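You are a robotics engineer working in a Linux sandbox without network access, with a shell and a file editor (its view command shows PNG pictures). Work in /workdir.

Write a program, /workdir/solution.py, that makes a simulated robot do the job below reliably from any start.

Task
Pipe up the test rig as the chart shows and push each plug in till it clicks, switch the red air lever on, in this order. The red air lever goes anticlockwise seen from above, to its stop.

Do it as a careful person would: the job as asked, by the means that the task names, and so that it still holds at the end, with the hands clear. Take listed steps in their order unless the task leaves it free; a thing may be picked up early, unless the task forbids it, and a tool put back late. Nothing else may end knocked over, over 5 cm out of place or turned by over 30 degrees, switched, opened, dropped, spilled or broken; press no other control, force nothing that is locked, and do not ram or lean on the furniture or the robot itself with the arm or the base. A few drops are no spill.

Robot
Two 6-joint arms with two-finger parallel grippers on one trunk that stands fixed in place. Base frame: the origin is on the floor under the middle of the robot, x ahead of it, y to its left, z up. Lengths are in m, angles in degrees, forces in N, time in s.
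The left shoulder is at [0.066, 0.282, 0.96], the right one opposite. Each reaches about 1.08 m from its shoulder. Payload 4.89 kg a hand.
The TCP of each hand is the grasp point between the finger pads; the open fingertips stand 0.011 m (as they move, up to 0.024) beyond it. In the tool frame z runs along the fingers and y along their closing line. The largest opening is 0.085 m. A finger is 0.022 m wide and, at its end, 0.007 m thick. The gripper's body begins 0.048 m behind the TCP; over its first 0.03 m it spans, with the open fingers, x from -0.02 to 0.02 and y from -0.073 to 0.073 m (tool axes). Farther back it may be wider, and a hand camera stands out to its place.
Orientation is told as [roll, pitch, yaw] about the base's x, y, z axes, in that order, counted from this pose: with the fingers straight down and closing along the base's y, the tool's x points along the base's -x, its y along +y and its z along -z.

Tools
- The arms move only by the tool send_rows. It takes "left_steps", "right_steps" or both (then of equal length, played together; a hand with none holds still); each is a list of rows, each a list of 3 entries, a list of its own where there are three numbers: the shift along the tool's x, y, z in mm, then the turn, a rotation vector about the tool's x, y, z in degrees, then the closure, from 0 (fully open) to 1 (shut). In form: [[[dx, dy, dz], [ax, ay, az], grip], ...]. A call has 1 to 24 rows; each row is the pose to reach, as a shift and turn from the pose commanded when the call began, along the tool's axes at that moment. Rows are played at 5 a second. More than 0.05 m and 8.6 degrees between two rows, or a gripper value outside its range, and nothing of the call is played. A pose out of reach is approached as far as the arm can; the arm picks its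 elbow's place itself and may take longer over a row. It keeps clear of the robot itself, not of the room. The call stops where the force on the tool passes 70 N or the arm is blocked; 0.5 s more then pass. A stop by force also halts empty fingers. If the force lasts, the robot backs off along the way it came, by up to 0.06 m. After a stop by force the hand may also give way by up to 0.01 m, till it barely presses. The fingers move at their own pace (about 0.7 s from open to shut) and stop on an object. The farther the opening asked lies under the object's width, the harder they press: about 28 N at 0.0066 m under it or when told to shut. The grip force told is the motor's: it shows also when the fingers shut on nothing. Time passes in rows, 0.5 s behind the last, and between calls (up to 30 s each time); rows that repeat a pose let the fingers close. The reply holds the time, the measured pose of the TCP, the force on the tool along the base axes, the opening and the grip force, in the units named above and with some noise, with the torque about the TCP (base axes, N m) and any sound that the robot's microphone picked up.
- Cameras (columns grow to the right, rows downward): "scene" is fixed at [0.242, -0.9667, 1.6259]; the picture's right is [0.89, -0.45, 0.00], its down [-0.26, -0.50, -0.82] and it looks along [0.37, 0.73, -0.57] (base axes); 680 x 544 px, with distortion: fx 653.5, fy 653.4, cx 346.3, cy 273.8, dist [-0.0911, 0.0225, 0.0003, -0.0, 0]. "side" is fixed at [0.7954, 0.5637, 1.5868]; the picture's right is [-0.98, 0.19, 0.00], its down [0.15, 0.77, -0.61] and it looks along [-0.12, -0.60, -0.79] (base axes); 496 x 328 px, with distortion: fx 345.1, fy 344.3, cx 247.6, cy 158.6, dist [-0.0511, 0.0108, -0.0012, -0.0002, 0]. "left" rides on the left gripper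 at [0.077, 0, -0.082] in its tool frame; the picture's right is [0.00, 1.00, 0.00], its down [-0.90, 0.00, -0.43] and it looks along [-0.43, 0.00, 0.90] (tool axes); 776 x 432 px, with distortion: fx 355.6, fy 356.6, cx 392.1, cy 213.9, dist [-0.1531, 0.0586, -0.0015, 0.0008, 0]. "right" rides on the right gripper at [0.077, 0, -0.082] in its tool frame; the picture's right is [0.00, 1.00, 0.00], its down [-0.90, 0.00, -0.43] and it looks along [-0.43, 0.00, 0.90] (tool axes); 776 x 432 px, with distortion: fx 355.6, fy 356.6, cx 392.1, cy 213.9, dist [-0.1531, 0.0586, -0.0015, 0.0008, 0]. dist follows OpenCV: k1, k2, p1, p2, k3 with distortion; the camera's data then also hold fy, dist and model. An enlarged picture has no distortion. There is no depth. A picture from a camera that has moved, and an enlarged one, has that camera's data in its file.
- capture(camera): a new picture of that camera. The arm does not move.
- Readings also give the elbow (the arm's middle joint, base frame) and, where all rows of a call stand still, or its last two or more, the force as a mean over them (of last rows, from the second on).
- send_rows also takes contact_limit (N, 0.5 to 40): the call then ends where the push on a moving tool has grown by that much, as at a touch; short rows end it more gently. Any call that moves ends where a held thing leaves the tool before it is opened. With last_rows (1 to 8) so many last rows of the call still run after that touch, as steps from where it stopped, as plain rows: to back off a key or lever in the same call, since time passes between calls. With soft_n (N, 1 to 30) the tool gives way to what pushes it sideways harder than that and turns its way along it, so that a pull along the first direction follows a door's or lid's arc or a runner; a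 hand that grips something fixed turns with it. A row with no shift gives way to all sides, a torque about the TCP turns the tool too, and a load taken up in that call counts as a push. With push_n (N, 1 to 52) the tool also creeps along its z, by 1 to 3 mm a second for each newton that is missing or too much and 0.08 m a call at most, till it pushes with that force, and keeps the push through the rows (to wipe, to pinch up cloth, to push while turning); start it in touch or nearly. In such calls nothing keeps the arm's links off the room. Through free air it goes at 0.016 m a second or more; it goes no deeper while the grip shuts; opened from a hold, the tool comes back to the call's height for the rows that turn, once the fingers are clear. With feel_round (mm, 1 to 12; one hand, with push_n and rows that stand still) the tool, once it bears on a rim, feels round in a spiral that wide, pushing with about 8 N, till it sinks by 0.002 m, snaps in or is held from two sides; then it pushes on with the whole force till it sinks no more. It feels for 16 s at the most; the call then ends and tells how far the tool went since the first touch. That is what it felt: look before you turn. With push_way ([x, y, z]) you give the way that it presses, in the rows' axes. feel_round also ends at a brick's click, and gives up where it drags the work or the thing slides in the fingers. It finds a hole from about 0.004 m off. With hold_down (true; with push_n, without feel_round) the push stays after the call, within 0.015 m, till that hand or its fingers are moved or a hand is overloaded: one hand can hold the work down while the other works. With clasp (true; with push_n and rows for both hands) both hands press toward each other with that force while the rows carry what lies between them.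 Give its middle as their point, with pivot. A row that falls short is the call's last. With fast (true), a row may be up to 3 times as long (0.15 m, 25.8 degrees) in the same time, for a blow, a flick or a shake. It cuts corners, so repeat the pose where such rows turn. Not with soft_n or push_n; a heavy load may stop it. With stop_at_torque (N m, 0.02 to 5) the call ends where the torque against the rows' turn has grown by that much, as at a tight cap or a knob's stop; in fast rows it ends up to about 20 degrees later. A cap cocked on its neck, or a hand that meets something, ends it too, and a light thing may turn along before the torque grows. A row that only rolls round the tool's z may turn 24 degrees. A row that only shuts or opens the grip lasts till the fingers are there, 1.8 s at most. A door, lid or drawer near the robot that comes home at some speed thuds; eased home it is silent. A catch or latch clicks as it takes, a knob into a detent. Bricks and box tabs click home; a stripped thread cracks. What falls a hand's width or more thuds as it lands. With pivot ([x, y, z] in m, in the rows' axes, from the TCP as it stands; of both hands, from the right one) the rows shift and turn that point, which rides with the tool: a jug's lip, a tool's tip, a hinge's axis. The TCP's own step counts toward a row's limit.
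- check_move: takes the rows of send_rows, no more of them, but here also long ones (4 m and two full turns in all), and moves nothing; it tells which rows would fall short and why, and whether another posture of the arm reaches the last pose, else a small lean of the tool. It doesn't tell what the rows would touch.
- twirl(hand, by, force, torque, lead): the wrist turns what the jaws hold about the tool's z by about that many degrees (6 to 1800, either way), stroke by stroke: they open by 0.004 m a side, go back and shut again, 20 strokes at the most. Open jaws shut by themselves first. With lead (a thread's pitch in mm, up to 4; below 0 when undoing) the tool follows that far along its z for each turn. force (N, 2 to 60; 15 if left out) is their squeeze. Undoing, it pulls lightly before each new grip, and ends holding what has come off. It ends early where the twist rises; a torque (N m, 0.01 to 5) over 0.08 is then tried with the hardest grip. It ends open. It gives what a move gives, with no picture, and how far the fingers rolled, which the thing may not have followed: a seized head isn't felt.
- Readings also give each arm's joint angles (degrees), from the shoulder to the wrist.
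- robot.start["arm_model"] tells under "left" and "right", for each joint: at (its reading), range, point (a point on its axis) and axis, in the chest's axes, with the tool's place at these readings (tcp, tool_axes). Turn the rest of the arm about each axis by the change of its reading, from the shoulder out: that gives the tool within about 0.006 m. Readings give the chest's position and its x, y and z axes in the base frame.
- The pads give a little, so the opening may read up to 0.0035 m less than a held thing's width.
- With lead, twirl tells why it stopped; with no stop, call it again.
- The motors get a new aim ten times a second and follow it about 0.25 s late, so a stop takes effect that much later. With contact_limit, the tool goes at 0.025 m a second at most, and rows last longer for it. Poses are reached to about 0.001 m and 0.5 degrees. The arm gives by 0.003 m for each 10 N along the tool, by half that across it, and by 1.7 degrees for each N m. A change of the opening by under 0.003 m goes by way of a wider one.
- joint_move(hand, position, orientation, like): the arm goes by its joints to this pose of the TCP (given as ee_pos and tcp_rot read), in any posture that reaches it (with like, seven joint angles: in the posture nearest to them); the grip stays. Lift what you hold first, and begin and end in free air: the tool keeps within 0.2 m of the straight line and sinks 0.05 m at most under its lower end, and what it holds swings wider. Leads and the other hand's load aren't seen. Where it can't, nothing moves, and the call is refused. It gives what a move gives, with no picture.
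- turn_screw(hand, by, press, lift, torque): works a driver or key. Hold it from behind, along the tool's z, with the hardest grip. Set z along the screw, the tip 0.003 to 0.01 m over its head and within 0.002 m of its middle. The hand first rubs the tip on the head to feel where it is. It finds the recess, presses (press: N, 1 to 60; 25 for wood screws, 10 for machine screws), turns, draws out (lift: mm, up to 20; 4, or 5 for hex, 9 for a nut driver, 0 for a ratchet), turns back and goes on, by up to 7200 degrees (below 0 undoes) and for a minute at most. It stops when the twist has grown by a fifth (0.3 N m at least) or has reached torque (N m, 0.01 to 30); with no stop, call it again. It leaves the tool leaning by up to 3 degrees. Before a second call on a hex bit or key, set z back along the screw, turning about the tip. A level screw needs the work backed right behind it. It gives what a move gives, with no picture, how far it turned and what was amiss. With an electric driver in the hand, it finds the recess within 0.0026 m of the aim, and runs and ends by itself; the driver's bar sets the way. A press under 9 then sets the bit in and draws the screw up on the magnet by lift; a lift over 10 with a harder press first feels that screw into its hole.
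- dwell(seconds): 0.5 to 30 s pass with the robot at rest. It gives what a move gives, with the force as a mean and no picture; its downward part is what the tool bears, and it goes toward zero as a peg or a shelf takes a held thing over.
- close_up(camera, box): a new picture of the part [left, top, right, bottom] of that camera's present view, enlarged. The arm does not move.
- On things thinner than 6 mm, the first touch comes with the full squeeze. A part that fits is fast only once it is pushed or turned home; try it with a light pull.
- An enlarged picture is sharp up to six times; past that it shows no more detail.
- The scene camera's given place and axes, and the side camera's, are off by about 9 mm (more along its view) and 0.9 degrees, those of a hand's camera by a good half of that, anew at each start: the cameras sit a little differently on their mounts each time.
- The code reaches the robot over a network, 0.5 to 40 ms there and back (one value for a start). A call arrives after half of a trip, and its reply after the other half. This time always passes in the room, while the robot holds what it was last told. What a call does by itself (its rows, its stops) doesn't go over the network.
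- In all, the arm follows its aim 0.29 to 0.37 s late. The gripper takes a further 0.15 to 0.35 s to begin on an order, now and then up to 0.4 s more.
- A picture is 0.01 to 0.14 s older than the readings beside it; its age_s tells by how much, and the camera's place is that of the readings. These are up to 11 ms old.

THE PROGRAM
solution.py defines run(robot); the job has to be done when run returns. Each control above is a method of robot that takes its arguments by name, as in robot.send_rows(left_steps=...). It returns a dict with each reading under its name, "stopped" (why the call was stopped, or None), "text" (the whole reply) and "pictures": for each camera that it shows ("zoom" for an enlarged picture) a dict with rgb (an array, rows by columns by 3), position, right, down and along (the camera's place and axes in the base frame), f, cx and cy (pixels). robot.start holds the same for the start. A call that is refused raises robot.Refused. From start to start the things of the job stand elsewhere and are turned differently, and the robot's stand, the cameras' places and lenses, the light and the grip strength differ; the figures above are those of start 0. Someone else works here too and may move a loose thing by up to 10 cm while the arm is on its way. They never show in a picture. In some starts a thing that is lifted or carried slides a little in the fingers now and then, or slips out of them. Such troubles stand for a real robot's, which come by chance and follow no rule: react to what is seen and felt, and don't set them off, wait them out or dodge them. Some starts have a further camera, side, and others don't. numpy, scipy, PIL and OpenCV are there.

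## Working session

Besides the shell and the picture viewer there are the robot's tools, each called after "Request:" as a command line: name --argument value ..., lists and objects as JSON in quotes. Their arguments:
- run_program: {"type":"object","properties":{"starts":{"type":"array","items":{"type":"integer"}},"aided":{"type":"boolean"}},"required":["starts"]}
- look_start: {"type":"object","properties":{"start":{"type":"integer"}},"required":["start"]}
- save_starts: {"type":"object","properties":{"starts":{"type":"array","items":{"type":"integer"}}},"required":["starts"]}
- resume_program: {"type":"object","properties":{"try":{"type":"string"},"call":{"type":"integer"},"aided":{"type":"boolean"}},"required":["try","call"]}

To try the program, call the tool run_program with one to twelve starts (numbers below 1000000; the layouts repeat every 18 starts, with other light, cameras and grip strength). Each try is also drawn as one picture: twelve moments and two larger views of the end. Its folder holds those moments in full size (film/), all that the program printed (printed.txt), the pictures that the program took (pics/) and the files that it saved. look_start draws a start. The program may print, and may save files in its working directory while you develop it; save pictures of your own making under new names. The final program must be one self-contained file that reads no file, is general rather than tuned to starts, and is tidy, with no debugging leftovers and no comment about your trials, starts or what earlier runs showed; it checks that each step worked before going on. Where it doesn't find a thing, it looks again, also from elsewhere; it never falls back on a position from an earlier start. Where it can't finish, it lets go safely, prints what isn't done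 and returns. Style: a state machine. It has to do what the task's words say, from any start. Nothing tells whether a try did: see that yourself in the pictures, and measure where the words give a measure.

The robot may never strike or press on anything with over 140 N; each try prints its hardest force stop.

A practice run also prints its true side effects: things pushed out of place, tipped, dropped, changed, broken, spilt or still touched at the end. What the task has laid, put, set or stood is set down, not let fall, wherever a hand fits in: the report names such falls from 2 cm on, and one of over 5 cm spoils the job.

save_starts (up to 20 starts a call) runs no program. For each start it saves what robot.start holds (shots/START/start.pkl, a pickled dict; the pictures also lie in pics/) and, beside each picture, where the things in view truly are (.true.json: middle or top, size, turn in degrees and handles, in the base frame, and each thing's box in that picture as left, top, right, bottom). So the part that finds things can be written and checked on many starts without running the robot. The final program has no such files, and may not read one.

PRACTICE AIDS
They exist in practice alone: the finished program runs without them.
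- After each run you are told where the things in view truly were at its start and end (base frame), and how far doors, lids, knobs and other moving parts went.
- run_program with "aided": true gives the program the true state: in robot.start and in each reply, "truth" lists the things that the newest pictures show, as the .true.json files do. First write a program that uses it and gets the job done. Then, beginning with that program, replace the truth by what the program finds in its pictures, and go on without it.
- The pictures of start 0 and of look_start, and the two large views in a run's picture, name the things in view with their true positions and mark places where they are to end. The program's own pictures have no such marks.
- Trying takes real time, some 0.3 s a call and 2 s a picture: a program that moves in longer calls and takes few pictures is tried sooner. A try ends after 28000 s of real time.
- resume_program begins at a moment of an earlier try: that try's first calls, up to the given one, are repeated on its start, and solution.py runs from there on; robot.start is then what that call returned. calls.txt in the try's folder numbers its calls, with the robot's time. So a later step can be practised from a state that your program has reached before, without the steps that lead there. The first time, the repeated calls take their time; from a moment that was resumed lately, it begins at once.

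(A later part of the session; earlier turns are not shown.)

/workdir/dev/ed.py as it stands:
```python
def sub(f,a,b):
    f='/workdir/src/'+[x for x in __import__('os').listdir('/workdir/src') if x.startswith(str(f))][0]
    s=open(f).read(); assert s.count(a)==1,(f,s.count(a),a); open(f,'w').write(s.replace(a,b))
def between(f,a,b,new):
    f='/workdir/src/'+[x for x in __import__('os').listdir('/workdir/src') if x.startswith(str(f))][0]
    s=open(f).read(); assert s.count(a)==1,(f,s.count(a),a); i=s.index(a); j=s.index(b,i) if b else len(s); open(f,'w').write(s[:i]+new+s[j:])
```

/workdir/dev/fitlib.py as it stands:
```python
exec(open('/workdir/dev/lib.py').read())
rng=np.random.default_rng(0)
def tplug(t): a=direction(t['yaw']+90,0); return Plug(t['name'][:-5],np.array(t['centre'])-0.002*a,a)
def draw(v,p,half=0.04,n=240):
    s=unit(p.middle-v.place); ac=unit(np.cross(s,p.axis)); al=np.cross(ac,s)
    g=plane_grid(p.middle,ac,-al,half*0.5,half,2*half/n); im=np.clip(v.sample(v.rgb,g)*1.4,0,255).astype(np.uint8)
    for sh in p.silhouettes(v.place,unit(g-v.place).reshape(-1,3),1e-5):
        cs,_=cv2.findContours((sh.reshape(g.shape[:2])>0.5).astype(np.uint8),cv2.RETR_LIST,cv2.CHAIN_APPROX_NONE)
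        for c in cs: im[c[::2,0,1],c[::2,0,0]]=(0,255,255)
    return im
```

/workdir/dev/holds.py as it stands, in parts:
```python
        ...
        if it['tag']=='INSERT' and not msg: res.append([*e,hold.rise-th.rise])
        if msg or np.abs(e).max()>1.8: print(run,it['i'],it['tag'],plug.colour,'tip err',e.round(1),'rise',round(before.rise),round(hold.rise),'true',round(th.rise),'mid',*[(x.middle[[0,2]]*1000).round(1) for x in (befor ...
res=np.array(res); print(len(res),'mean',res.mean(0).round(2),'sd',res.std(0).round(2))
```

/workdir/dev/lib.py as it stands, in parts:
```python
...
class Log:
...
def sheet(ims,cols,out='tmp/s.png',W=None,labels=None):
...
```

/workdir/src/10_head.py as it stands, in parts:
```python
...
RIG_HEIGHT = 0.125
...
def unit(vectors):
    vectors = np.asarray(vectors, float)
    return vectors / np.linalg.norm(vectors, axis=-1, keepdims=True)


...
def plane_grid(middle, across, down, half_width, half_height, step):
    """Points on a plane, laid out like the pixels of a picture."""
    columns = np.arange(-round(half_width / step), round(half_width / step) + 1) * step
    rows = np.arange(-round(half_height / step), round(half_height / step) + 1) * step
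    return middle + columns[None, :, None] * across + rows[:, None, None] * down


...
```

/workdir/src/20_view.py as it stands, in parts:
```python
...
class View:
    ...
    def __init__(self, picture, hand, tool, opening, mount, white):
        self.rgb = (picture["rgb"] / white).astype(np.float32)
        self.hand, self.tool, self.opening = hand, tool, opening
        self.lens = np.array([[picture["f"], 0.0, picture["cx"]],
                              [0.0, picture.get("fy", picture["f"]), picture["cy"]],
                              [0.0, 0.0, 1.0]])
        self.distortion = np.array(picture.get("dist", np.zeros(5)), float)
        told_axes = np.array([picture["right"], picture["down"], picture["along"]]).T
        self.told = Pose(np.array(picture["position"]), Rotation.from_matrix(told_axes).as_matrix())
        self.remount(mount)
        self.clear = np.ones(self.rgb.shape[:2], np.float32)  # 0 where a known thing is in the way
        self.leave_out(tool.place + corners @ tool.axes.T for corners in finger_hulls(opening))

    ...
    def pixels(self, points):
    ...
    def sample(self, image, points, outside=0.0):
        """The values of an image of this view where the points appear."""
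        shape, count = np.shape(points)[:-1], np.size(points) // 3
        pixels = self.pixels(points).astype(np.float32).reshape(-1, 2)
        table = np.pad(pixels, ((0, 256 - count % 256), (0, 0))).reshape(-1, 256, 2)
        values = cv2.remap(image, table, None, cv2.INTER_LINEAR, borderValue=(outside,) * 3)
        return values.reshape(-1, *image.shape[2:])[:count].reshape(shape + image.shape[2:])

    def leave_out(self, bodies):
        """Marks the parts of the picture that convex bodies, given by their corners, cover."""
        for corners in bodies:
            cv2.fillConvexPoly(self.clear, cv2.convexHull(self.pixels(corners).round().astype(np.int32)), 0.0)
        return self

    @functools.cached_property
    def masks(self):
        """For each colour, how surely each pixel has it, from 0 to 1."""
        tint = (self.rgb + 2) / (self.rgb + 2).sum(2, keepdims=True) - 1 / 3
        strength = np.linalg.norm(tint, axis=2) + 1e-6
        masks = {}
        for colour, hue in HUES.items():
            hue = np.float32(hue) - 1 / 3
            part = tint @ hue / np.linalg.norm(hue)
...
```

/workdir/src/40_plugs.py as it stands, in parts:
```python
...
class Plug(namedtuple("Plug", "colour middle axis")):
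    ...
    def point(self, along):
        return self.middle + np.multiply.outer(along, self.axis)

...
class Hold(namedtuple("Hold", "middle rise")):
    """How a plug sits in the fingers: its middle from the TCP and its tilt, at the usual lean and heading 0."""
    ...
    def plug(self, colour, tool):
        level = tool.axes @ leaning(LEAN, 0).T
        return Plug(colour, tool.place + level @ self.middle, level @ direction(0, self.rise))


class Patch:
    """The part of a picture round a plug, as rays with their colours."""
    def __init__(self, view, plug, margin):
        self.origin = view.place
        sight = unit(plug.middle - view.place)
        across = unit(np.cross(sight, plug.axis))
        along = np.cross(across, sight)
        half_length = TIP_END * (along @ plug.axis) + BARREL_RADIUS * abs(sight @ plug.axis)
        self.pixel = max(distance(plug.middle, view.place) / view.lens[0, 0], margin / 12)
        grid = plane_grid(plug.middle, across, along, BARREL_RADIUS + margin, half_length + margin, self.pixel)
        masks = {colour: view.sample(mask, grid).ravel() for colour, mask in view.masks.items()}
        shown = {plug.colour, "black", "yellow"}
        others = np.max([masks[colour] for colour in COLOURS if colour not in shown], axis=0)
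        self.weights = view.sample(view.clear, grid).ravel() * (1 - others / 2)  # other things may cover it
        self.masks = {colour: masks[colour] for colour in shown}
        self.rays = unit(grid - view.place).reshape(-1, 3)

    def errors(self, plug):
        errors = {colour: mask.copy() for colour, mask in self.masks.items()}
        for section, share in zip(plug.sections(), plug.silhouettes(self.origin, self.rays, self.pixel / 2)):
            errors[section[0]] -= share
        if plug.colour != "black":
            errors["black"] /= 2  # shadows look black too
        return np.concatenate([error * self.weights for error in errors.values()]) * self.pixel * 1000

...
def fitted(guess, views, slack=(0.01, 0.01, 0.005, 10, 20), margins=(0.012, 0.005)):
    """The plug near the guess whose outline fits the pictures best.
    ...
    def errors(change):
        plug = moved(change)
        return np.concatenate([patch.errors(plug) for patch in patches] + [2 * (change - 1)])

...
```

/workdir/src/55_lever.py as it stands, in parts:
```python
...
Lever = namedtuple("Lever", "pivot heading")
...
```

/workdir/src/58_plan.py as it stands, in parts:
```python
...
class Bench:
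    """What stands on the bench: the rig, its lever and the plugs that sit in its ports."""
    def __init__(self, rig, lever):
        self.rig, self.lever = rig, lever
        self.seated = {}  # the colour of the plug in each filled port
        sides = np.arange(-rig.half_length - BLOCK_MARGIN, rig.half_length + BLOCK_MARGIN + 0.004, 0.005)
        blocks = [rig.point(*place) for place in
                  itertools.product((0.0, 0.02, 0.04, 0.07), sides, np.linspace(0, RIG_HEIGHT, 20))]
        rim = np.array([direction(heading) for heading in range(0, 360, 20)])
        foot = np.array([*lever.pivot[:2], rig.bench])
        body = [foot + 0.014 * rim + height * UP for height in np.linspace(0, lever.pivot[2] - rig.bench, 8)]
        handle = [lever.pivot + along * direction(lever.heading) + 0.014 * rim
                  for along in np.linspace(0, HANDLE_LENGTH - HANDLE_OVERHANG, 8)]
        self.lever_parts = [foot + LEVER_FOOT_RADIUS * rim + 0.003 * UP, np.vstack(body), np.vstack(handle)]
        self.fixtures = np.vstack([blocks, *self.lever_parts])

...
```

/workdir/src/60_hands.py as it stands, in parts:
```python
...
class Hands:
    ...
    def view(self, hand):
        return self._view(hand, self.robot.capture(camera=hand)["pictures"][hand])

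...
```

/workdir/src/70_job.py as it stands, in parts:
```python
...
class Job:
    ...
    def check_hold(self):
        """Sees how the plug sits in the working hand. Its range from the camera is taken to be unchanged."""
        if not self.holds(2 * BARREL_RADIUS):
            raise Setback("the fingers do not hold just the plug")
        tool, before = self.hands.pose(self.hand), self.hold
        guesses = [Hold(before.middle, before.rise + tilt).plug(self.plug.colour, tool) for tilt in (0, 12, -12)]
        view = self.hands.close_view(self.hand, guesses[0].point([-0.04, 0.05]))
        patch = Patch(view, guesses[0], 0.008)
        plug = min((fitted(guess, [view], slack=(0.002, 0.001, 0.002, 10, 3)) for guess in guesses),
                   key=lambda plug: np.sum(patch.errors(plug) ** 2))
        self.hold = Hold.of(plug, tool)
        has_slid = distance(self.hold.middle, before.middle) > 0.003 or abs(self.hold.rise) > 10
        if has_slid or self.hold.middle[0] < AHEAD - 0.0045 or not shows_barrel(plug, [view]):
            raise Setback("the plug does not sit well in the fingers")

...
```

```bash
cd /workdir; python - <<'E'
exec(open('dev/ed.py').read())
sub(40,'''        if plug.colour != "black":
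            errors["black"] /= 2  # shadows look black too
''','''        errors["black"][errors["black"] > 0] *= float(__import__("os").environ["WB"])
        if plug.colour != "black":
            errors["black"] /= 2  # shadows look black too
''')
E
export OMP_NUM_THREADS=1 OPENBLAS_NUM_THREADS=1; time (WB=0.15 python dev/holds.py black 007 > tmp/a.txt &  WB=0.3 python dev/holds.py black 007 > tmp/b.txt; wait); cat tmp/a.txt tmp/b.txt
```

```text
007_start0 134 GRASP black tip err [ 0.8 -2.4] rise 0 -4 true 0 mid [ 10.9 -23.1] [ 11.9 -22. ] [ 11.1 -21.5] 
007_start0 157 GRASP black tip err [-1.9 -6.9] rise -1 -16 true -2 mid [ 10.2 -21.1] [ 10.2 -21.2] [ 11.1 -20.4] the plug does not sit we
007_start0 184 GRASP black tip err [-0.8 -6.9] rise 0 -16 true 0 mid [ 10.  -23.2] [ 10.3 -22.9] [ 10.2 -23. ] the plug does not sit we
007_start0 186 INSERT black tip err [ 0.7 -2. ] rise -16 -4 true 0 mid [ 10.3 -22.9] [ 10.9 -22.4] [ 10.1 -22.4] 
007_start10 140 GRASP black tip err [-0.9 -8. ] rise 1 -16 true 0 mid [  6.9 -23.2] [  7.5 -22.3] [  7.4 -21.4] the plug does not sit we
007_start10 142 INSERT black tip err [ 1.2 -2.3] rise -16 -4 true 1 mid [  7.5 -22.3] [  8.3 -21.9] [  7.1 -21.8] 
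007_start10 167 GRASP black tip err [-1.4 -7.8] rise 1 -17 true 0 mid [  9.8 -23.7] [ 10.  -23.5] [ 10.2 -23.4] the plug does not sit we
007_start10 169 INSERT black tip err [ 0.7 -2.6] rise -17 -5 true 0 mid [ 10.  -23.5] [ 10.7 -22.7] [  9.9 -22.4] 
007_start10 179 INSERT black tip err [ 6.7 -6.9] rise -5 10 true 21 mid [ 10.7 -22.7] [ 10.6 -23.3] [  5.4 -21. ] 
007_start10 221 GRASP black tip err [-3.  -9.3] rise 0 -19 true 0 mid [  9.  -21.1] [  9.5 -20.7] [ 11.8 -19.9] the plug does not sit we
007_start10 223 INSERT black tip err [-3.2 -9.6] rise -19 -19 true 0 mid [  9.5 -20.7] [  9.7 -20.4] [ 11.5 -19.4] the plug does not sit we
007_start4 99 GRASP black tip err [-1.2 -6.7] rise 1 -15 true 0 mid [  9.4 -22.7] [  9.8 -22.4] [ 10.2 -22.4] the plug does not sit we
007_start4 126 GRASP black tip err [-1.5 -5.8] rise 0 -14 true 0 mid [ 11.1 -21.1] [ 11.  -21.3] [ 11.7 -21.9] the plug does not sit we
008_start19 98 GRASP black tip err [-1.  -6.3] rise 1 -14 true 0 mid [ 10.  -20.6] [ 10.2 -20.2] [ 10.5 -20. ] the plug does not sit we
008_start19 162 GRASP black tip err [-0.5 -6.6] rise 1 -14 true 1 mid [ 10.5 -21.6] [ 10.6 -21.7] [ 10.3 -21.7] the plug does not sit we
008_start21 44 GRASP black tip err [-0.5 -7. ] rise 0 -15 true 0 mid [ 10.1 -21.8] [ 10.3 -21.4] [  9.9 -21.2] the plug does not sit we
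008_start21 46 INSERT black tip err [ 1.6 -2. ] rise -15 -1 true 2 mid [ 10.3 -21.4] [ 11.2 -20.6] [  9.8 -20.2] 
008_start21 71 GRASP black tip err [-1.  -9.1] rise 1 -17 true 0 mid [ 10.8 -23.3] [ 11.  -22.8] [ 10.8 -21.3] the plug does not sit we
008_start21 73 INSERT black tip err [-0.8 -8. ] rise -17 -17 true 0 mid [ 11.  -22.8] [ 11.1 -22.6] [ 11.3 -22. ] the plug does not sit we
008_start23 98 GRASP black tip err [-0.7 -7.6] rise 0 -16 true 0 mid [  9.7 -22.3] [  9.9 -21.8] [  9.6 -21.4] the plug does not sit we
008_start23 139 GRASP black tip err [-0.5 -8.1] rise 1 -16 true 0 mid [ 10.2 -23.3] [ 10.6 -22.8] [ 10.1 -21.8] the plug does not sit we
008_start23 166 GRASP black tip err [-0.8 -7. ] rise 0 -17 true 0 mid [  9.8 -22.7] [  9.9 -22.5] [  9.7 -22.8] the plug does not sit we
008_start24 98 GRASP black tip err [-0.7 -6.8] rise 0 -15 true 0 mid [  9.2 -21.4] [  9.6 -20.9] [  9.5 -20.7] the plug does not sit we
008_start24 125 GRASP black tip err [-0.9 -8.1] rise 1 -15 true 0 mid [  9.6 -22.7] [ 10.2 -22.2] [ 10.1 -21.1] the plug does not sit we
008_start24 127 INSERT black tip err [ 0.2 -1.8] rise -15 -4 true 0 mid [ 10.2 -22.2] [ 11.  -21.4] [ 10.8 -21.7] 
008_start25 44 GRASP black tip err [-0.7 -5.6] rise 1 -14 true 0 mid [  9.8 -21.9] [ 10.3 -22. ] [ 10.2 -22.7] the plug does not sit we
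008_start25 71 GRASP black tip err [-1.1 -5.5] rise 0 -15 true 0 mid [  9.9 -21.1] [  9.7 -21.5] [  9.8 -22.8] the plug does not sit we
008_start26 119 GRASP black tip err [-1.3 -8.4] rise 1 -16 true 0 mid [  9.6 -22.9] [ 10.  -22.6] [ 10.3 -21.2] the plug does not sit we
008_start26 121 INSERT black tip err [ 0.1 -2.4] rise -16 -4 true 0 mid [ 10.  -22.6] [ 10.5 -22.1] [ 10.3 -21.5] 
008_start26 146 GRASP black tip err [-1.7 -7.7] rise 0 -16 true 0 mid [  9.6 -21.8] [  9.7 -21.4] [ 10.6 -20.7] the plug does not sit we
008_start27 98 GRASP black tip err [-0.8 -7.1] rise 0 -14 true 0 mid [ 10.2 -21.5] [ 10.2 -21.3] [ 10.2 -20.7] the plug does not sit we
008_start27 100 INSERT black tip err [-0.8 -7.3] rise -14 -14 true 0 mid [ 10.2 -21.3] [ 10.2 -21.3] [ 10.2 -20.5] the plug does not sit we
008_start27 121 GRASP black tip err [-1.7 -7.5] rise -2 -15 true -1 mid [ 10.1 -22.9] [ 10.3 -22.6] [ 11.1 -21.3] the plug does not sit we
008_start27 123 INSERT black tip err [-0.9 -6.8] rise -15 -14 true -1 mid [ 10.3 -22.6] [ 10.4 -22.6] [ 10.6 -21.8] the plug does not sit we
008_start27 144 GRASP black tip err [-1.4 -6.7] rise -2 -15 true -2 mid [  9.8 -20.7] [  9.9 -20.5] [ 10.4 -19.7] the plug does not sit we
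008_start27 146 INSERT black tip err [-1.  -7.6] rise -15 -16 true -2 mid [  9.9 -20.5] [  9.8 -20.9] [ 10.1 -19.5] the plug does not sit we
008_start27 167 GRASP black tip err [-1.6 -7. ] rise -3 -15 true -2 mid [ 10.3 -23. ] [ 10.5 -22.7] [ 11.2 -21.4] the plug does not sit we
008_start27 169 INSERT black tip err [-0.7 -7.4] rise -15 -15 true -2 mid [ 10.5 -22.7] [ 10.6 -22.6] [ 10.7 -21.1] the plug does not sit we
008_start27 190 GRASP black tip err [-1.3 -7.7] rise -1 -15 true -1 mid [  9.5 -22.3] [  9.7 -22. ] [ 10.  -20.6] the plug does not sit we
008_start31 46 INSERT black tip err [ 1.9 -1.5] rise -2 -4 true 0 mid [ 10.7 -21.3] [ 11.1 -20.9] [  9.1 -21.3] 
008_start31 73 INSERT black tip err [ 2.2 -2.2] rise -4 -4 true 0 mid [ 10.9 -22.1] [ 11.1 -21.9] [  8.8 -21.8] 
008_start33 98 GRASP black tip err [-0.7 -8.1] rise 1 -17 true 0 mid [  9.9 -22.5] [ 10.2 -22. ] [  9.8 -21.4] the plug does not sit we
008_start33 100 INSERT black tip err [ 1.  -1.9] rise -17 -5 true 0 mid [ 10.2 -22. ] [ 10.8 -21.7] [  9.7 -22.2] 
008_start33 125 GRASP black tip err [-1.1 -8.5] rise -1 -17 true 0 mid [  8.7 -23.2] [  9.  -22.9] [  8.9 -22. ] the plug does not sit we
008_start33 127 INSERT black tip err [ 0.9 -1.9] rise -17 -5 true 0 mid [  9.  -22.9] [  9.7 -22.2] [  8.8 -22.4] 
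008_start34 98 GRASP black tip err [-0.5 -7.2] rise 1 -14 true 0 mid [ 10.1 -22.1] [ 10.6 -21.5] [ 10.3 -20.8] the plug does not sit we
008_start34 126 GRASP black tip err [-1.  -6.1] rise 0 -14 true 0 mid [  9.9 -20.9] [ 10.2 -20.8] [ 10.4 -20.9] the plug does not sit we
008_start35 125 GRASP black tip err [-0.5 -7.9] rise 0 -17 true 0 mid [  9.  -22.5] [  9.1 -22.2] [  8.4 -21.7] the plug does not sit we
009_start22 98 GRASP black tip err [-1.5 -7.8] rise 0 -15 true 0 mid [  9.7 -23.3] [ 10.  -22.8] [ 10.7 -21.7] the plug does not sit we
009_start22 100 INSERT black tip err [ 0.6 -2.1] rise -15 -4 true 0 mid [ 10.  -22.8] [ 10.6 -22.4] [  9.9 -22.2] 
009_start22 125 GRASP black tip err [-2.1 -7.3] rise 1 -14 true 0 mid [ 11.1 -22.3] [ 11.2 -22.2] [ 12.5 -21.3] the plug does not sit we
009_start22 127 INSERT black tip err [-0.  -1.8] rise -14 -2 true 0 mid [ 11.2 -22.2] [ 12.  -21.4] [ 12.  -20.7] 
009_start22 394 GRASP black tip err [-2.  -6.9] rise -1 -15 true 0 mid [  9.  -22.1] [  9.2 -21.8] [ 10.4 -21.4] the plug does not sit we
009_start22 396 INSERT black tip err [-0.1 -2.2] rise -15 -3 true 0 mid [  9.2 -21.8] [  9.9 -21. ] [ 10.1 -20.3] 
009_start28 98 GRASP black tip err [ -0.8 -10.2] rise 1 -19 true 0 mid [  8.3 -22. ] [  8.3 -22.3] [  7.7 -20.7] the plug does not sit we
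009_start28 100 INSERT black tip err [ 0.3 -6.1] rise -19 -11 true 0 mid [  8.3 -22.3] [  8.8 -21.7] [  8.3 -20.7] the plug does not sit we
009_start28 125 GRASP black tip err [-1.9 -7.9] rise 0 -17 true 0 mid [ 10.2 -24. ] [ 10.2 -23.5] [ 10.9 -23.3] the plug does not sit we
009_start28 478 GRASP black tip err [-2.7 -9.7] rise 0 -21 true 0 mid [  9.6 -22. ] [  9.5 -22.3] [ 10.4 -22.1] the plug does not sit we
009_start28 480 INSERT black tip err [-0.9 -5.7] rise -21 -12 true 0 mid [  9.5 -22.3] [  9.7 -22.1] [ 10.1 -22.1] the plug does not sit we
009_start30 98 GRASP black tip err [-1.4 -7.8] rise 1 -15 true 0 mid [  8.4 -22.8] [  8.7 -22.1] [  9.2 -21.3] the plug does not sit we
009_start30 100 INSERT black tip err [ 0.6 -2.2] rise -15 -4 true 0 mid [  8.7 -22.1] [  9.6 -21.5] [  8.9 -21.3] 
009_start30 125 GRASP black tip err [-1.4 -7.3] rise 0 -15 true 0 mid [  9.7 -21.1] [  9.7 -21.1] [ 10.3 -20.3] the plug does not sit we
009_start30 127 INSERT black tip err [-0.6 -7. ] rise -15 -16 true 0 mid [  9.7 -21.1] [  9.8 -21.1] [  9.7 -21.1] the plug does not sit we
009_start32 98 GRASP black tip err [-0.8 -7.8] rise 0 -15 true 0 mid [  9.2 -22.8] [  9.9 -22. ] [  9.8 -21.1] the plug does not sit we
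009_start32 100 INSERT black tip err [ 0.7 -2.1] rise -15 -4 true 0 mid [  9.9 -22. ] [ 10.4 -21.8] [  9.7 -21.5] 
009_start32 125 GRASP black tip err [-2.1 -7.2] rise 0 -17 true 0 mid [  9.1 -23. ] [  9.3 -22.4] [ 10.4 -22.6] the plug does not sit we
009_start36 98 GRASP black tip err [-1.9 -5.7] rise 1 -14 true 0 mid [ 10.2 -21.5] [ 10.3 -21.5] [ 11.4 -22.4] the plug does not sit we
009_start36 125 GRASP black tip err [ 6.6 -7.6] rise 0 -13 true 0 mid [ 11. -21.] [ 10.1 -22.7] [  2.9 -21. ] the plug does not sit we
009_start36 127 INSERT black tip err [ 7.9 -6.3] rise -13 -11 true 1 mid [ 10.1 -22.7] [  9.9 -23.4] [  2.3 -21.5] the plug does not sit we
009_start36 138 INSERT black tip err [ 7.6 -6.9] rise -11 -7 true -3 mid [  9.9 -23.4] [  9.4 -24.8] [  0.9 -20.8] 
009_start36 149 INSERT black tip err [ 14.5 -17.7] rise -7 -22 true 10 mid [  9.4 -24.8] [  9.  -25.5] [ -7.2 -21.9] the plug does not sit we
009_start36 212 GRASP black tip err [-2.3 -8.6] rise 0 -20 true 0 mid [ 10.4 -21.4] [ 10.4 -21.7] [ 11.2 -22. ] the plug does not sit we
009_start36 214 INSERT black tip err [-2.8 -8.8] rise -20 -19 true 1 mid [ 10.4 -21.7] [ 10.4 -21.7] [ 12.  -21.6] the plug does not sit we
009_start37 117 GRASP black tip err [-1.2 -7.1] rise 0 -16 true 0 mid [ 10.7 -23.8] [ 10.9 -23.3] [ 11.1 -23.5] the plug does not sit we
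009_start37 183 GRASP black tip err [-1.9 -8.3] rise -1 -17 true 0 mid [  9.4 -22.7] [  9.6 -22.5] [ 10.4 -21.8] the plug does not sit we
009_start37 185 INSERT black tip err [-0.1 -4.9] rise -17 -11 true 1 mid [  9.6 -22.5] [ 10.2 -21.9] [ 10.1 -22.4] the plug does not sit we
009_start37 431 GRASP black tip err [-1.7 -8.7] rise -2 -20 true -3 mid [ 10.  -21.2] [ 10.3 -21.3] [ 10.5 -20. ] the plug does not sit we
009_start37 433 INSERT black tip err [-0.3 -4.4] rise -20 -14 true -3 mid [ 10.3 -21.3] [ 10.8 -20.6] [ 10.5 -20.8] the plug does not sit we
009_start38 119 GRASP black tip err [-1.8 -9.1] rise 0 -18 true 0 mid [ 10.9 -23.3] [ 11.  -23.3] [ 11.6 -22.1] the plug does not sit we
009_start38 121 INSERT black tip err [-0.3 -5.1] rise -18 -12 true -1 mid [ 11.  -23.3] [ 11.6 -22.5] [ 11.6 -22.4] the plug does not sit we
009_start38 464 GRASP black tip err [-10.  -11.1] rise -2 -28 true -2 mid [  7.7 -21.5] [  8.2 -21. ] [ 15.3 -21. ] the plug does not sit we
009_start38 466 INSERT black tip err [-15.6 -13. ] rise -28 -39 true -3 mid [  8.2 -21. ] [  8.2 -21. ] [ 15.9 -21.2] the plug does not sit we
009_start39 44 GRASP black tip err [-0.2 -6.6] rise 0 -14 true 0 mid [  9.8 -21.9] [ 10.1 -21.4] [  9.5 -21.2] the plug does not sit we
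009_start39 71 GRASP black tip err [-0.6 -6.2] rise -1 -13 true 0 mid [  9.2 -20.9] [  9.4 -20.7] [  9.4 -20.3] the plug does not sit we
009_start39 94 GRASP black tip err [-1.5 -6.7] rise 0 -15 true 0 mid [ 10.4 -21.8] [ 10.7 -21.4] [ 11.2 -21.5] the plug does not sit we
009_start39 96 INSERT black tip err [-0.9 -7.3] rise -15 -15 true 1 mid [ 10.7 -21.4] [ 10.6 -21.4] [ 11.  -20.9] the plug does not sit we
009_start39 117 GRASP black tip err [-0.7 -7.3] rise 0 -15 true 0 mid [ 10.  -22.6] [ 10.4 -22.1] [ 10.2 -21.3] the plug does not sit we
009_start39 140 GRASP black tip err [-1.5 -6.6] rise 0 -14 true 0 mid [ 10.4 -22.4] [ 10.7 -21.9] [ 11.4 -21.3] the plug does not sit we
009_start39 142 INSERT black tip err [-0.8 -7.1] rise -14 -14 true 0 mid [ 10.7 -21.9] [ 10.8 -21.7] [ 11.1 -21.3] the plug does not sit we
009_start39 163 GRASP black tip err [-1.1 -7.6] rise 0 -15 true 0 mid [  9.4 -22.2] [  9.7 -21.7] [ 10.  -20.6] the plug does not sit we
009_start39 474 GRASP black tip err [-1.4 -7.3] rise 0 -15 true 0 mid [  9.6 -21.6] [  9.7 -21.4] [ 10.2 -20.9] the plug does not sit we
009_start39 518 GRASP black tip err [-0.9 -7.4] rise -1 -15 true 0 mid [  9.6 -21.8] [  9.9 -21.5] [  9.9 -20.7] the plug does not sit we
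009_start41 98 GRASP black tip err [-1.9 -6.8] rise 0 -15 true 0 mid [  9.7 -20.3] [  9.8 -20.2] [ 10.7 -20.2] the plug does not sit we
009_start41 125 GRASP black tip err [-2.2 -6.9] rise 0 -15 true 0 mid [  9.1 -20.5] [  9.3 -20.2] [ 10.6 -20.2] the plug does not sit we
009_start42 98 GRASP black tip err [-1.1 -6.7] rise 0 -15 true 0 mid [ 10.1 -21.5] [ 10.2 -21.2] [ 10.4 -21.4] the plug does not sit we
009_start42 125 GRASP black tip err [ 0.4 -6.6] rise -1 -16 true -1 mid [ 11.2 -20.9] [ 11.5 -20.7] [ 10.  -20.7] the plug does not sit we
009_start42 127 INSERT black tip err [ 0.8 -7.1] rise -16 -16 true 0 mid [ 11.5 -20.7] [ 11.3 -20.9] [  9.6 -21. ] the plug does not sit we
009_start45 98 GRASP black tip err [-0.7 -6.3] rise 0 -16 true 0 mid [ 10.4 -21.2] [ 10.9 -20.8] [ 10.6 -21.6] the plug does not sit we
009_start45 146 GRASP black tip err [-4.4 -7.5] rise -2 -22 true -3 mid [  8.  -23.4] [  8.9 -22.1] [ 11.5 -22.8] the plug does not sit we
009_start45 148 INSERT black tip err [-3.  -4.1] rise -22 -16 true -3 mid [  8.9 -22.1] [  9.5 -21. ] [ 11.8 -22.8] the plug does not sit we
009_start45 190 GRASP black tip err [-1.3 -7.1] rise 0 -16 true 0 mid [  8.1 -21.4] [  8.3 -20.8] [  8.6 -20.8] the plug does not sit we
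009_start45 421 GRASP black tip err [-1.6 -7.8] rise 0 -17 true 0 mid [  9.5 -22.6] [ 10.2 -21.8] [ 10.7 -21.4] the plug does not sit we
009_start47 98 GRASP black tip err [-1.3 -6.5] rise 0 -15 true 0 mid [  9.3 -22. ] [  9.6 -21.9] [ 10.  -22.1] the plug does not sit we
009_start47 190 GRASP black tip err [-1.2 -6.9] rise 0 -16 true 0 mid [ 10.3 -23. ] [ 10.6 -23.2] [ 11.1 -23.4] the plug does not sit we
009_start47 439 GRASP black tip err [-1.4 -7.8] rise 2 -13 true 2 mid [ 13.  -20.8] [ 13.1 -20.8] [ 13.9 -19.8] the plug does not sit we
53 mean [ 0.75 -1.54 -4.13] sd [1.38 1.21 1.13]
007_start0 134 GRASP black tip err [ 0.9 -2.2] rise 0 -3 true 0 mid [ 10.9 -23.1] [ 12.  -22.3] [ 11.1 -21.5] 
007_start0 157 GRASP black tip err [-1.7 -6.2] rise -1 -14 true -2 mid [ 10.2 -21.1] [ 10.3 -21.1] [ 11.1 -20.4] the plug does not sit we
007_start0 184 GRASP black tip err [-1.  -6.5] rise 0 -15 true 0 mid [ 10.  -23.2] [ 10.1 -22.9] [ 10.2 -23. ] the plug does not sit we
007_start10 140 GRASP black tip err [-0.7 -7.7] rise 1 -15 true 0 mid [  6.9 -23.2] [  7.6 -22.3] [  7.4 -21.4] the plug does not sit we
007_start10 142 INSERT black tip err [ 1.1 -2.2] rise -15 -4 true 1 mid [  7.6 -22.3] [  8.2 -21.9] [  7.1 -21.8] 
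007_start10 167 GRASP black tip err [-1.2 -7.4] rise 1 -16 true 0 mid [  9.8 -23.7] [ 10.  -23.6] [ 10.2 -23.4] the plug does not sit we
007_start10 169 INSERT black tip err [ 0.9 -2.5] rise -16 -4 true 0 mid [ 10.  -23.6] [ 10.8 -23.1] [  9.9 -22.4] 
007_start10 179 INSERT black tip err [ 6.6 -6.5] rise -4 11 true 21 mid [ 10.8 -23.1] [ 10.5 -23.4] [  5.4 -21. ] the plug does not sit we
007_start10 221 GRASP black tip err [-2.7 -8.8] rise 0 -17 true 0 mid [  9.  -21.1] [  9.7 -20.8] [ 11.8 -19.9] the plug does not sit we
007_start10 223 INSERT black tip err [-1.6 -5.8] rise -17 -12 true 0 mid [  9.7 -20.8] [ 10.4 -19.9] [ 11.5 -19.4] the plug does not sit we
008_start19 98 GRASP black tip err [-0.6 -5.5] rise 1 -12 true 0 mid [ 10.  -20.6] [ 10.5 -20.1] [ 10.5 -20. ] the plug does not sit we
008_start19 162 GRASP black tip err [-0.2 -5.8] rise 1 -12 true 1 mid [ 10.5 -21.6] [ 10.7 -21.4] [ 10.3 -21.7] the plug does not sit we
008_start21 44 GRASP black tip err [-0.2 -5.8] rise 0 -13 true 0 mid [ 10.1 -21.8] [ 10.4 -21.2] [  9.9 -21.2] the plug does not sit we
008_start21 71 GRASP black tip err [-0.4 -8.1] rise 1 -15 true 0 mid [ 10.8 -23.3] [ 11.3 -22.7] [ 10.8 -21.3] the plug does not sit we
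008_start23 98 GRASP black tip err [-0.1 -6.7] rise 0 -14 true 0 mid [  9.7 -22.3] [ 10.2 -21.9] [  9.6 -21.4] the plug does not sit we
008_start23 166 GRASP black tip err [-0.4 -6.1] rise 0 -15 true 0 mid [  9.8 -22.7] [ 10.1 -22.4] [  9.7 -22.8] the plug does not sit we
008_start24 98 GRASP black tip err [-0.4 -5.6] rise 0 -13 true 0 mid [  9.2 -21.4] [  9.7 -20.6] [  9.5 -20.7] the plug does not sit we
008_start24 125 GRASP black tip err [-0.7 -7.4] rise 1 -14 true 0 mid [  9.6 -22.7] [ 10.2 -22.1] [ 10.1 -21.1] the plug does not sit we
008_start25 71 GRASP black tip err [-0.8 -4.8] rise 0 -14 true 0 mid [  9.9 -21.1] [  9.8 -21.4] [  9.8 -22.8] the plug does not sit we
008_start26 119 GRASP black tip err [-0.8 -7.6] rise 1 -14 true 0 mid [  9.6 -22.9] [ 10.2 -22.4] [ 10.3 -21.2] the plug does not sit we
008_start26 121 INSERT black tip err [ 0.3 -2.4] rise -14 -4 true 0 mid [ 10.2 -22.4] [ 10.6 -22.3] [ 10.3 -21.5] 
008_start26 146 GRASP black tip err [-1.1 -7.1] rise 0 -14 true 0 mid [  9.6 -21.8] [ 10.2 -21.6] [ 10.6 -20.7] the plug does not sit we
008_start27 98 GRASP black tip err [-0.6 -6.1] rise 0 -12 true 0 mid [ 10.2 -21.5] [ 10.3 -21.2] [ 10.2 -20.7] the plug does not sit we
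008_start27 121 GRASP black tip err [-1.4 -6.5] rise -2 -13 true -1 mid [ 10.1 -22.9] [ 10.4 -22.4] [ 11.1 -21.3] the plug does not sit we
008_start27 123 INSERT black tip err [-0.6 -5.4] rise -13 -12 true -1 mid [ 10.4 -22.4] [ 10.5 -22.3] [ 10.6 -21.8] the plug does not sit we
008_start27 144 GRASP black tip err [-1.1 -5.9] rise -2 -14 true -2 mid [  9.8 -20.7] [ 10.  -20.5] [ 10.4 -19.7] the plug does not sit we
008_start27 146 INSERT black tip err [-0.7 -6.1] rise -14 -13 true -2 mid [ 10.  -20.5] [  9.8 -20.8] [ 10.1 -19.5] the plug does not sit we
008_start27 167 GRASP black tip err [-1.4 -6.2] rise -3 -14 true -2 mid [ 10.3 -23. ] [ 10.5 -22.6] [ 11.2 -21.4] the plug does not sit we
008_start27 169 INSERT black tip err [-0.5 -6.1] rise -14 -13 true -2 mid [ 10.5 -22.6] [ 10.6 -22.4] [ 10.7 -21.1] the plug does not sit we
008_start27 190 GRASP black tip err [-1.  -6.9] rise -1 -13 true -1 mid [  9.5 -22.3] [  9.7 -22. ] [ 10.  -20.6] the plug does not sit we
008_start31 46 INSERT black tip err [ 2.1 -1.4] rise -2 -3 true 0 mid [ 10.7 -21.5] [ 11.3 -21.2] [  9.1 -21.3] 
008_start31 71 GRASP black tip err [-0.1 -6.5] rise 0 -14 true 0 mid [  9.4 -23.4] [  9.9 -22.8] [  9.2 -22.6] the plug does not sit we
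008_start31 73 INSERT black tip err [ 1.9 -1.8] rise -14 -4 true 0 mid [  9.9 -22.8] [ 10.8 -21.9] [  8.8 -21.8] 
008_start33 98 GRASP black tip err [-0.7 -7.7] rise 1 -16 true 0 mid [  9.9 -22.5] [ 10.2 -22. ] [  9.8 -21.4] the plug does not sit we
008_start33 125 GRASP black tip err [-0.5 -7.4] rise -1 -16 true 0 mid [  8.7 -23.2] [  9.3 -22.6] [  8.9 -22. ] the plug does not sit we
008_start34 98 GRASP black tip err [ 1.  -2.1] rise 1 -3 true 0 mid [ 10.1 -22.1] [ 11.4 -21.2] [ 10.3 -20.8] 
008_start34 126 GRASP black tip err [-0.8 -5.2] rise 0 -13 true 0 mid [  9.9 -20.9] [ 10.3 -20.4] [ 10.4 -20.9] the plug does not sit we
008_start35 125 GRASP black tip err [-0.1 -6.9] rise 0 -15 true 0 mid [  9.  -22.5] [  9.2 -22. ] [  8.4 -21.7] the plug does not sit we
009_start22 98 GRASP black tip err [ 0.3 -2. ] rise 0 -3 true 0 mid [  9.7 -23.3] [ 11.  -22.3] [ 10.7 -21.7] 
009_start22 100 INSERT black tip err [ 0.9 -2.1] rise -3 -4 true 0 mid [ 11.  -22.3] [ 10.9 -22.5] [  9.9 -22.2] 
009_start22 125 GRASP black tip err [-1.8 -6.1] rise 1 -12 true 0 mid [ 11.1 -22.3] [ 11.3 -21.9] [ 12.5 -21.3] the plug does not sit we
009_start22 394 GRASP black tip err [-1.7 -6. ] rise -1 -13 true 0 mid [  9.  -22.1] [  9.3 -21.7] [ 10.4 -21.4] the plug does not sit we
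009_start22 396 INSERT black tip err [ 0.1 -2.1] rise -13 -3 true 0 mid [  9.3 -21.7] [ 10.1 -21.1] [ 10.1 -20.3] 
009_start28 98 GRASP black tip err [-0.1 -7.8] rise 1 -14 true 0 mid [  8.3 -22. ] [  8.4 -22. ] [  7.7 -20.7] the plug does not sit we
009_start28 125 GRASP black tip err [-1.3 -6.2] rise 0 -13 true 0 mid [ 10.2 -24. ] [ 10.3 -23.6] [ 10.9 -23.3] the plug does not sit we
009_start28 478 GRASP black tip err [-2.  -7.8] rise 0 -17 true 0 mid [  9.6 -22. ] [  9.5 -22.3] [ 10.4 -22.1] the plug does not sit we
009_start30 98 GRASP black tip err [-1.1 -7. ] rise 1 -14 true 0 mid [  8.4 -22.8] [  8.9 -22. ] [  9.2 -21.3] the plug does not sit we
009_start30 100 INSERT black tip err [ 0.4 -1.8] rise -14 -3 true 0 mid [  8.9 -22. ] [  9.4 -21.7] [  8.9 -21.3] 
009_start30 125 GRASP black tip err [-1.3 -6.8] rise 0 -14 true 0 mid [  9.7 -21.1] [  9.7 -21. ] [ 10.3 -20.3] the plug does not sit we
009_start30 127 INSERT black tip err [-0.5 -5.9] rise -14 -13 true 0 mid [  9.7 -21. ] [  9.7 -21. ] [  9.7 -21.1] the plug does not sit we
009_start32 98 GRASP black tip err [-0.6 -6.9] rise 0 -13 true 0 mid [  9.2 -22.8] [  9.9 -22. ] [  9.8 -21.1] the plug does not sit we
009_start32 125 GRASP black tip err [-1.8 -6.5] rise 0 -15 true 0 mid [  9.1 -23. ] [  9.5 -22.3] [ 10.4 -22.6] the plug does not sit we
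009_start36 98 GRASP black tip err [-1.6 -4.3] rise 1 -12 true 0 mid [ 10.2 -21.5] [ 10.4 -21.3] [ 11.4 -22.4] the plug does not sit we
009_start36 125 GRASP black tip err [ 7.1 -6.7] rise 0 -9 true 0 mid [ 11. -21.] [ 10.3 -23.5] [  2.9 -21. ] 
009_start36 127 INSERT black tip err [ 7.5 -3.3] rise -9 -1 true 1 mid [ 10.3 -23.5] [  9.4 -24.9] [  2.3 -21.5] 
009_start36 138 INSERT black tip err [ 7.2 -5.6] rise -1 -2 true -3 mid [  9.4 -24.9] [  8.8 -26. ] [  0.9 -20.8] 
009_start36 149 INSERT black tip err [14.2 -9. ] rise -2 5 true 10 mid [  8.8 -26. ] [  7.  -28.6] [ -7.2 -21.9] the plug does not sit we
009_start36 212 GRASP black tip err [-1.5 -6.3] rise 0 -15 true 0 mid [ 10.4 -21.4] [ 10.6 -21.3] [ 11.2 -22. ] the plug does not sit we
009_start36 214 INSERT black tip err [-2.1 -6.1] rise -15 -13 true 1 mid [ 10.6 -21.3] [ 10.4 -21.5] [ 12.  -21.6] the plug does not sit we
009_start37 117 GRASP black tip err [-0.7 -6.3] rise 0 -15 true 0 mid [ 10.7 -23.8] [ 11.3 -23.3] [ 11.1 -23.5] the plug does not sit we
009_start37 431 GRASP black tip err [-1.6 -8.1] rise -2 -19 true -3 mid [ 10.  -21.2] [ 10.3 -21.1] [ 10.5 -20. ] the plug does not sit we
009_start37 433 INSERT black tip err [ 0.2 -2.6] rise -19 -10 true -3 mid [ 10.3 -21.1] [ 11.  -20.2] [ 10.5 -20.8] the plug does not sit we
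009_start38 119 GRASP black tip err [-1.4 -8. ] rise 0 -16 true 0 mid [ 10.9 -23.3] [ 11.1 -23.2] [ 11.6 -22.1] the plug does not sit we
009_start38 121 INSERT black tip err [ 0.1 -3.4] rise -16 -9 true -1 mid [ 11.1 -23.2] [ 11.8 -22.3] [ 11.6 -22.4] 
009_start38 464 GRASP black tip err [ -9.8 -10.6] rise -2 -26 true -2 mid [  7.7 -21.5] [  8.2 -21. ] [ 15.3 -21. ] the plug does not sit we
009_start38 466 INSERT black tip err [-16.  -13.3] rise -26 -41 true -3 mid [  8.2 -21. ] [  8.2 -21. ] [ 15.9 -21.2] the plug does not sit we
009_start39 117 GRASP black tip err [-0.5 -6.2] rise 0 -13 true 0 mid [ 10.  -22.6] [ 10.4 -21.8] [ 10.2 -21.3] the plug does not sit we
009_start39 140 GRASP black tip err [-1.3 -5.7] rise 0 -12 true 0 mid [ 10.4 -22.4] [ 10.7 -21.6] [ 11.4 -21.3] the plug does not sit we
009_start39 474 GRASP black tip err [-1.  -6.2] rise 0 -13 true 0 mid [  9.6 -21.6] [  9.8 -21.2] [ 10.2 -20.9] the plug does not sit we
009_start41 98 GRASP black tip err [-1.7 -6.2] rise 0 -14 true 0 mid [  9.7 -20.3] [  9.7 -20.1] [ 10.7 -20.2] the plug does not sit we
009_start41 125 GRASP black tip err [-1.9 -6.2] rise 0 -14 true 0 mid [  9.1 -20.5] [  9.4 -20.1] [ 10.6 -20.2] the plug does not sit we
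009_start42 125 GRASP black tip err [ 0.6 -5.8] rise -1 -14 true -1 mid [ 11.2 -20.9] [ 11.4 -20.7] [ 10.  -20.7] the plug does not sit we
009_start42 127 INSERT black tip err [ 2.  -1.5] rise -14 -4 true 0 mid [ 11.4 -20.7] [ 11.7 -20.8] [  9.6 -21. ] 
009_start45 98 GRASP black tip err [-0.6 -5.5] rise 0 -15 true 0 mid [ 10.4 -21.2] [ 10.9 -20.6] [ 10.6 -21.6] the plug does not sit we
009_start45 146 GRASP black tip err [-4.  -7.2] rise -2 -21 true -3 mid [  8.  -23.4] [  9.1 -22.1] [ 11.5 -22.8] the plug does not sit we
009_start45 148 INSERT black tip err [-2.1 -2.6] rise -21 -13 true -3 mid [  9.1 -22.1] [ 10.1 -20.9] [ 11.8 -22.8] the plug does not sit we
009_start45 190 GRASP black tip err [-0.7 -5.9] rise 0 -14 true 0 mid [  8.1 -21.4] [  8.6 -20.5] [  8.6 -20.8] the plug does not sit we
009_start45 421 GRASP black tip err [-1.3 -7. ] rise 0 -15 true 0 mid [  9.5 -22.6] [ 10.3 -21.6] [ 10.7 -21.4] the plug does not sit we
009_start47 98 GRASP black tip err [-1.1 -5.5] rise 0 -13 true 0 mid [  9.3 -22. ] [  9.5 -21.8] [ 10.  -22.1] the plug does not sit we
009_start47 190 GRASP black tip err [-1.4 -6.4] rise 0 -15 true 0 mid [ 10.3 -23. ] [ 10.2 -23.2] [ 11.1 -23.4] the plug does not sit we
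62 mean [ 0.79 -1.36 -3.55] sd [1.32 0.85 0.99]
real	1m14.389s
user	2m16.867s
sys	0m1.390s
```

```bash
cd /workdir; python - <<'E'
exec(open('dev/ed.py').read())
sub(40,'''        errors["black"][errors["black"] > 0] *= float(__import__("os").environ["WB"])
        if plug.colour != "black":
            errors["black"] /= 2  # shadows look black too
''','''        errors["black"] *= self.trust_in_black
''')
sub(40,'''        self.masks = {colour: masks[colour] for colour in shown}
''','''        self.masks = {colour: masks[colour] for colour in shown}
        self.trust_in_black = 1 - view.sample(view.dark, grid).ravel()
        if plug.colour != "black":
            self.trust_in_black /= 2  # shadows look black too
''')
sub(20,'''        self.leave_out(tool.place''','''        self.dark = np.zeros_like(self.clear)  # 1 where the background may be as dark as a black plug
        self.leave_out(tool.place''')
between(20,'    def leave_out(','    @functools','''    def outline(self, corners):
        return cv2.convexHull(self.pixels(corners).round().astype(np.int32))

    def leave_out(self, bodies):
        """Marks the parts of the picture that convex bodies, given by their corners, cover."""
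        for corners in bodies:
            cv2.fillConvexPoly(self.clear, self.outline(corners), 0.0)
        return self

    def with_dark(self, corners):
        """Marks the part of the picture in which a dark convex body is the background."""
        cv2.fillConvexPoly(self.dark, self.outline(corners), 1.0)
        return self

''')
sub(58,'''        blocks = [rig.point(*place) for place in
                  itertools.product((0.0, 0.02, 0.04, 0.07), sides, np.linspace(0, RIG_HEIGHT, 20))]
''','''        self.blocks = np.array([rig.point(*place) for place in
                                itertools.product((0.0, 0.02, 0.04, 0.07), sides, np.linspace(0, RIG_HEIGHT, 20))])
''')
sub(58,'np.vstack([blocks, *self.lever_parts])','np.vstack([self.blocks, *self.lever_parts])')
sub(70,'''guesses[0].point([-0.04, 0.05]))
''','''guesses[0].point([-0.04, 0.05])).with_dark(self.bench.blocks)
''')
E
cat > tmp/h2.py <<'E'
exec(open('/workdir/dev/fitlib.py').read())
ims=[]
for run,i in (('009_start39',73),('009_start45',192),('009_start38',464),('009_start38',466),('009_start22',169),('008_start25',199)):
    L=Log(run); b=Bench(L.rig,Lever(*L.d['lever'][:2]))
    v=L.view([x for x in L.items if x['i']==i][0]).with_dark(b.blocks)
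    im=np.clip(v.rgb*1.3,0,255); im[...,0]+=v.dark*40; ims.append(im)
sheet(ims,3,W=400)
E
python tmp/h2.py
```

```text
(no output)
```

View /workdir/tmp/s.png

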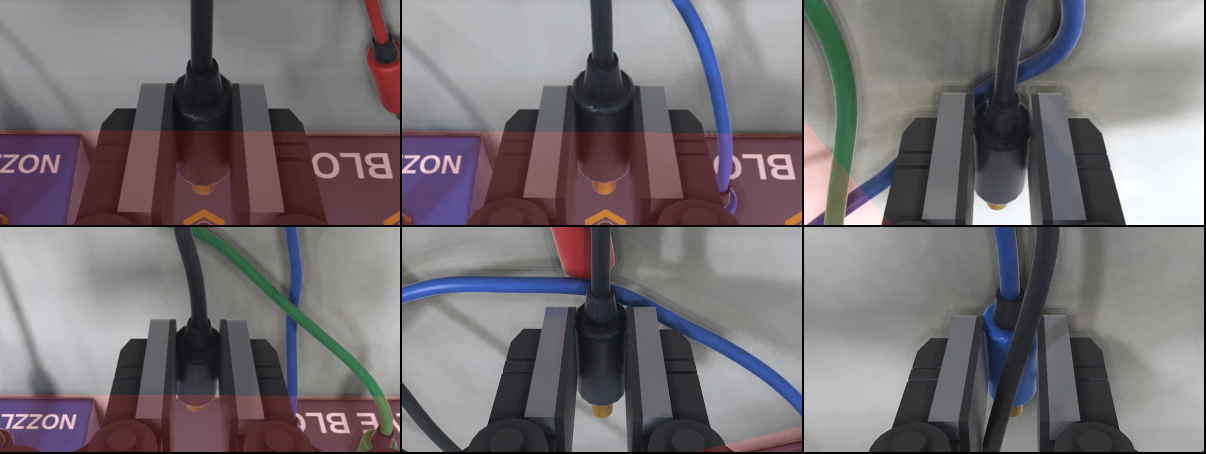

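```bash
cd /workdir; sed -i 's/np.abs(e).max()>1.8/np.abs(e).max()>2.4/' dev/holds.py; export OMP_NUM_THREADS=1 OPENBLAS_NUM_THREADS=1; time (python dev/holds.py black 007 > tmp/a.txt;); tail -n 25 tmp/a.txt | cut -c1-170
```

```text
008_start34 128 INSERT black tip err [-0.9  3.3] rise -4 8 true 2 mid [ 10.5 -20. ] [ 10.7 -20. ] [ 11.  -20.6] 
008_start35 100 INSERT black tip err [-0.3  9.7] rise -4 14 true -2 mid [  8.  -22.2] [  9.1 -21. ] [  7.7 -23.7] the plug does not sit we
009_start22 100 INSERT black tip err [-0.5  6.6] rise 2 15 true 0 mid [ 10.  -22.9] [ 10.2 -22.4] [  9.9 -22.2] the plug does not sit we
009_start22 169 GRASP black tip err [-2.5  1.3] rise 3 11 true 6 mid [ 11.  -21.4] [ 10.6 -22.2] [ 12.8 -21.3] the plug does not sit we
009_start28 100 INSERT black tip err [0.3 4.9] rise -4 10 true 0 mid [  9.1 -20.7] [  9.3 -20.3] [  8.3 -20.7] 
009_start32 100 INSERT black tip err [0.2 6.6] rise -3 14 true 0 mid [ 10.2 -21.6] [ 11.  -21.1] [  9.7 -21.5] the plug does not sit we
009_start36 125 GRASP black tip err [ 6.7 -3.2] rise 0 -1 true 0 mid [ 11. -21.] [  9.6 -23.7] [  2.9 -21. ] the plug does not sit we
009_start36 127 INSERT black tip err [ 6.4 -2.4] rise -1 1 true 1 mid [  9.6 -23.7] [  8.5 -24.8] [  2.3 -21.5] 
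009_start36 138 INSERT black tip err [ 6.3 -4.5] rise 1 0 true -3 mid [  8.5 -24.8] [  7.6 -25.7] [  0.9 -20.8] 
009_start36 149 INSERT black tip err [10.9 -6.3] rise 0 11 true 10 mid [  7.6 -25.7] [  3.9 -28.6] [ -7.2 -21.9] the plug does not sit we
009_start38 121 INSERT black tip err [-0.2  8.6] rise -3 15 true -1 mid [ 11.8 -22. ] [ 12.6 -20.7] [ 11.6 -22.4] the plug does not sit we
009_start38 464 GRASP black tip err [-7.4  4.8] rise -2 9 true -2 mid [  7.7 -21.5] [  8.2 -21.2] [ 15.3 -21. ] 
009_start38 466 INSERT black tip err [-7.3  1.2] rise 9 -3 true -3 mid [  8.2 -21.2] [  8.4 -20.7] [ 15.9 -21.2] 
009_start39 46 INSERT black tip err [-0.5  8. ] rise 3 17 true 0 mid [  9.9 -21.4] [ 10.8 -20.7] [ 10.6 -21.1] the plug does not sit we
009_start39 73 INSERT black tip err [-0.4  8.3] rise -2 16 true 0 mid [  9.8 -20.2] [ 10.1 -18.7] [  9.3 -20.2] the plug does not sit we
009_start39 96 INSERT black tip err [-1.1 10.2] rise -3 19 true 1 mid [ 11.  -20.3] [ 11.7 -18.8] [ 11.  -20.9] the plug does not sit we
009_start39 119 INSERT black tip err [-0.7  9.7] rise -3 16 true 0 mid [ 10.5 -21.1] [ 11.4 -19.4] [ 10.4 -21.6] the plug does not sit we
009_start39 142 INSERT black tip err [-0.9  8.4] rise -3 16 true 0 mid [ 10.8 -21.3] [ 11.6 -19.8] [ 11.1 -21.3] the plug does not sit we
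009_start39 165 INSERT black tip err [-0.2 10.3] rise -3 17 true 0 mid [ 10.3 -20.8] [ 10.9 -19.3] [  9.5 -21.7] the plug does not sit we
009_start39 476 INSERT black tip err [0.1 7.5] rise -2 14 true 0 mid [ 10.2 -20.8] [ 11.  -19.9] [  9.8 -21.2] the plug does not sit we
009_start45 100 INSERT black tip err [-0.3  8.4] rise -3 13 true 0 mid [ 11.  -19.9] [ 11.6 -19.2] [ 10.7 -21.6] the plug does not sit we
009_start45 146 GRASP black tip err [-2.6  1.4] rise -2 -4 true -3 mid [  8.  -23.4] [  8.9 -21.2] [ 11.5 -22.8] 
009_start45 148 INSERT black tip err [-3.1  1.7] rise -4 -4 true -3 mid [  8.9 -21.2] [  8.9 -20.6] [ 11.8 -22.8] 
009_start47 192 INSERT black tip err [-1.3  7.2] rise -4 10 true -1 mid [ 10.7 -22.2] [ 10.8 -21.1] [ 11.2 -23.5] the plug does not sit we
49 mean [0.07 0.3  0.37] sd [1.83 1.72 3.12]
real	1m23.424s
user	1m22.178s
sys	0m0.606s
```

```bash
cd /workdir; cat > tmp/h3.py <<'E'
exec(open('/workdir/dev/fitlib.py').read())
ims=[];lab=[]
for run,i,mid in (('009_start39',96,(11,-20.3)),('009_start45',100,(11,-19.9)),('009_start22',100,(10,-22.9))):
    L=Log(run); b=Bench(L.rig,Lever(*L.d['lever'][:2]))
    v=L.view([x for x in L.items if x['i']==i][0]).with_dark(b.blocks)
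    gs=[Hold(np.array([mid[0],0,mid[1]])/1000,r).plug('black',v.tool) for r in (0,12,-12)]; P=Patch(v,gs[0],0.008)
    for g in gs:
        p=fitted(g,[v],slack=(0.002, 0.001, 0.002, 10, 3)); e=P.errors(p).reshape(2,-1)
        ims.append(draw(v,p,0.035,360)); lab.append(f'{p.rise:.0f} '+str((e**2).sum(1).round(1)))
    g=plane_grid(p.middle,unit(np.cross(unit(p.middle-v.place),p.axis)),-np.cross(unit(np.cross(unit(p.middle-v.place),p.axis)),unit(p.middle-v.place)),0.0175,0.035,0.07/360)
    ims.append(np.dstack([v.sample(v.masks['yellow'],g),v.sample(v.masks['black'],g),1-v.sample(v.clear,g)])*255); lab.append(list(P.masks))
sheet(ims,8,labels=lab)
E
python tmp/h3.py
```

```text
(no output)
```

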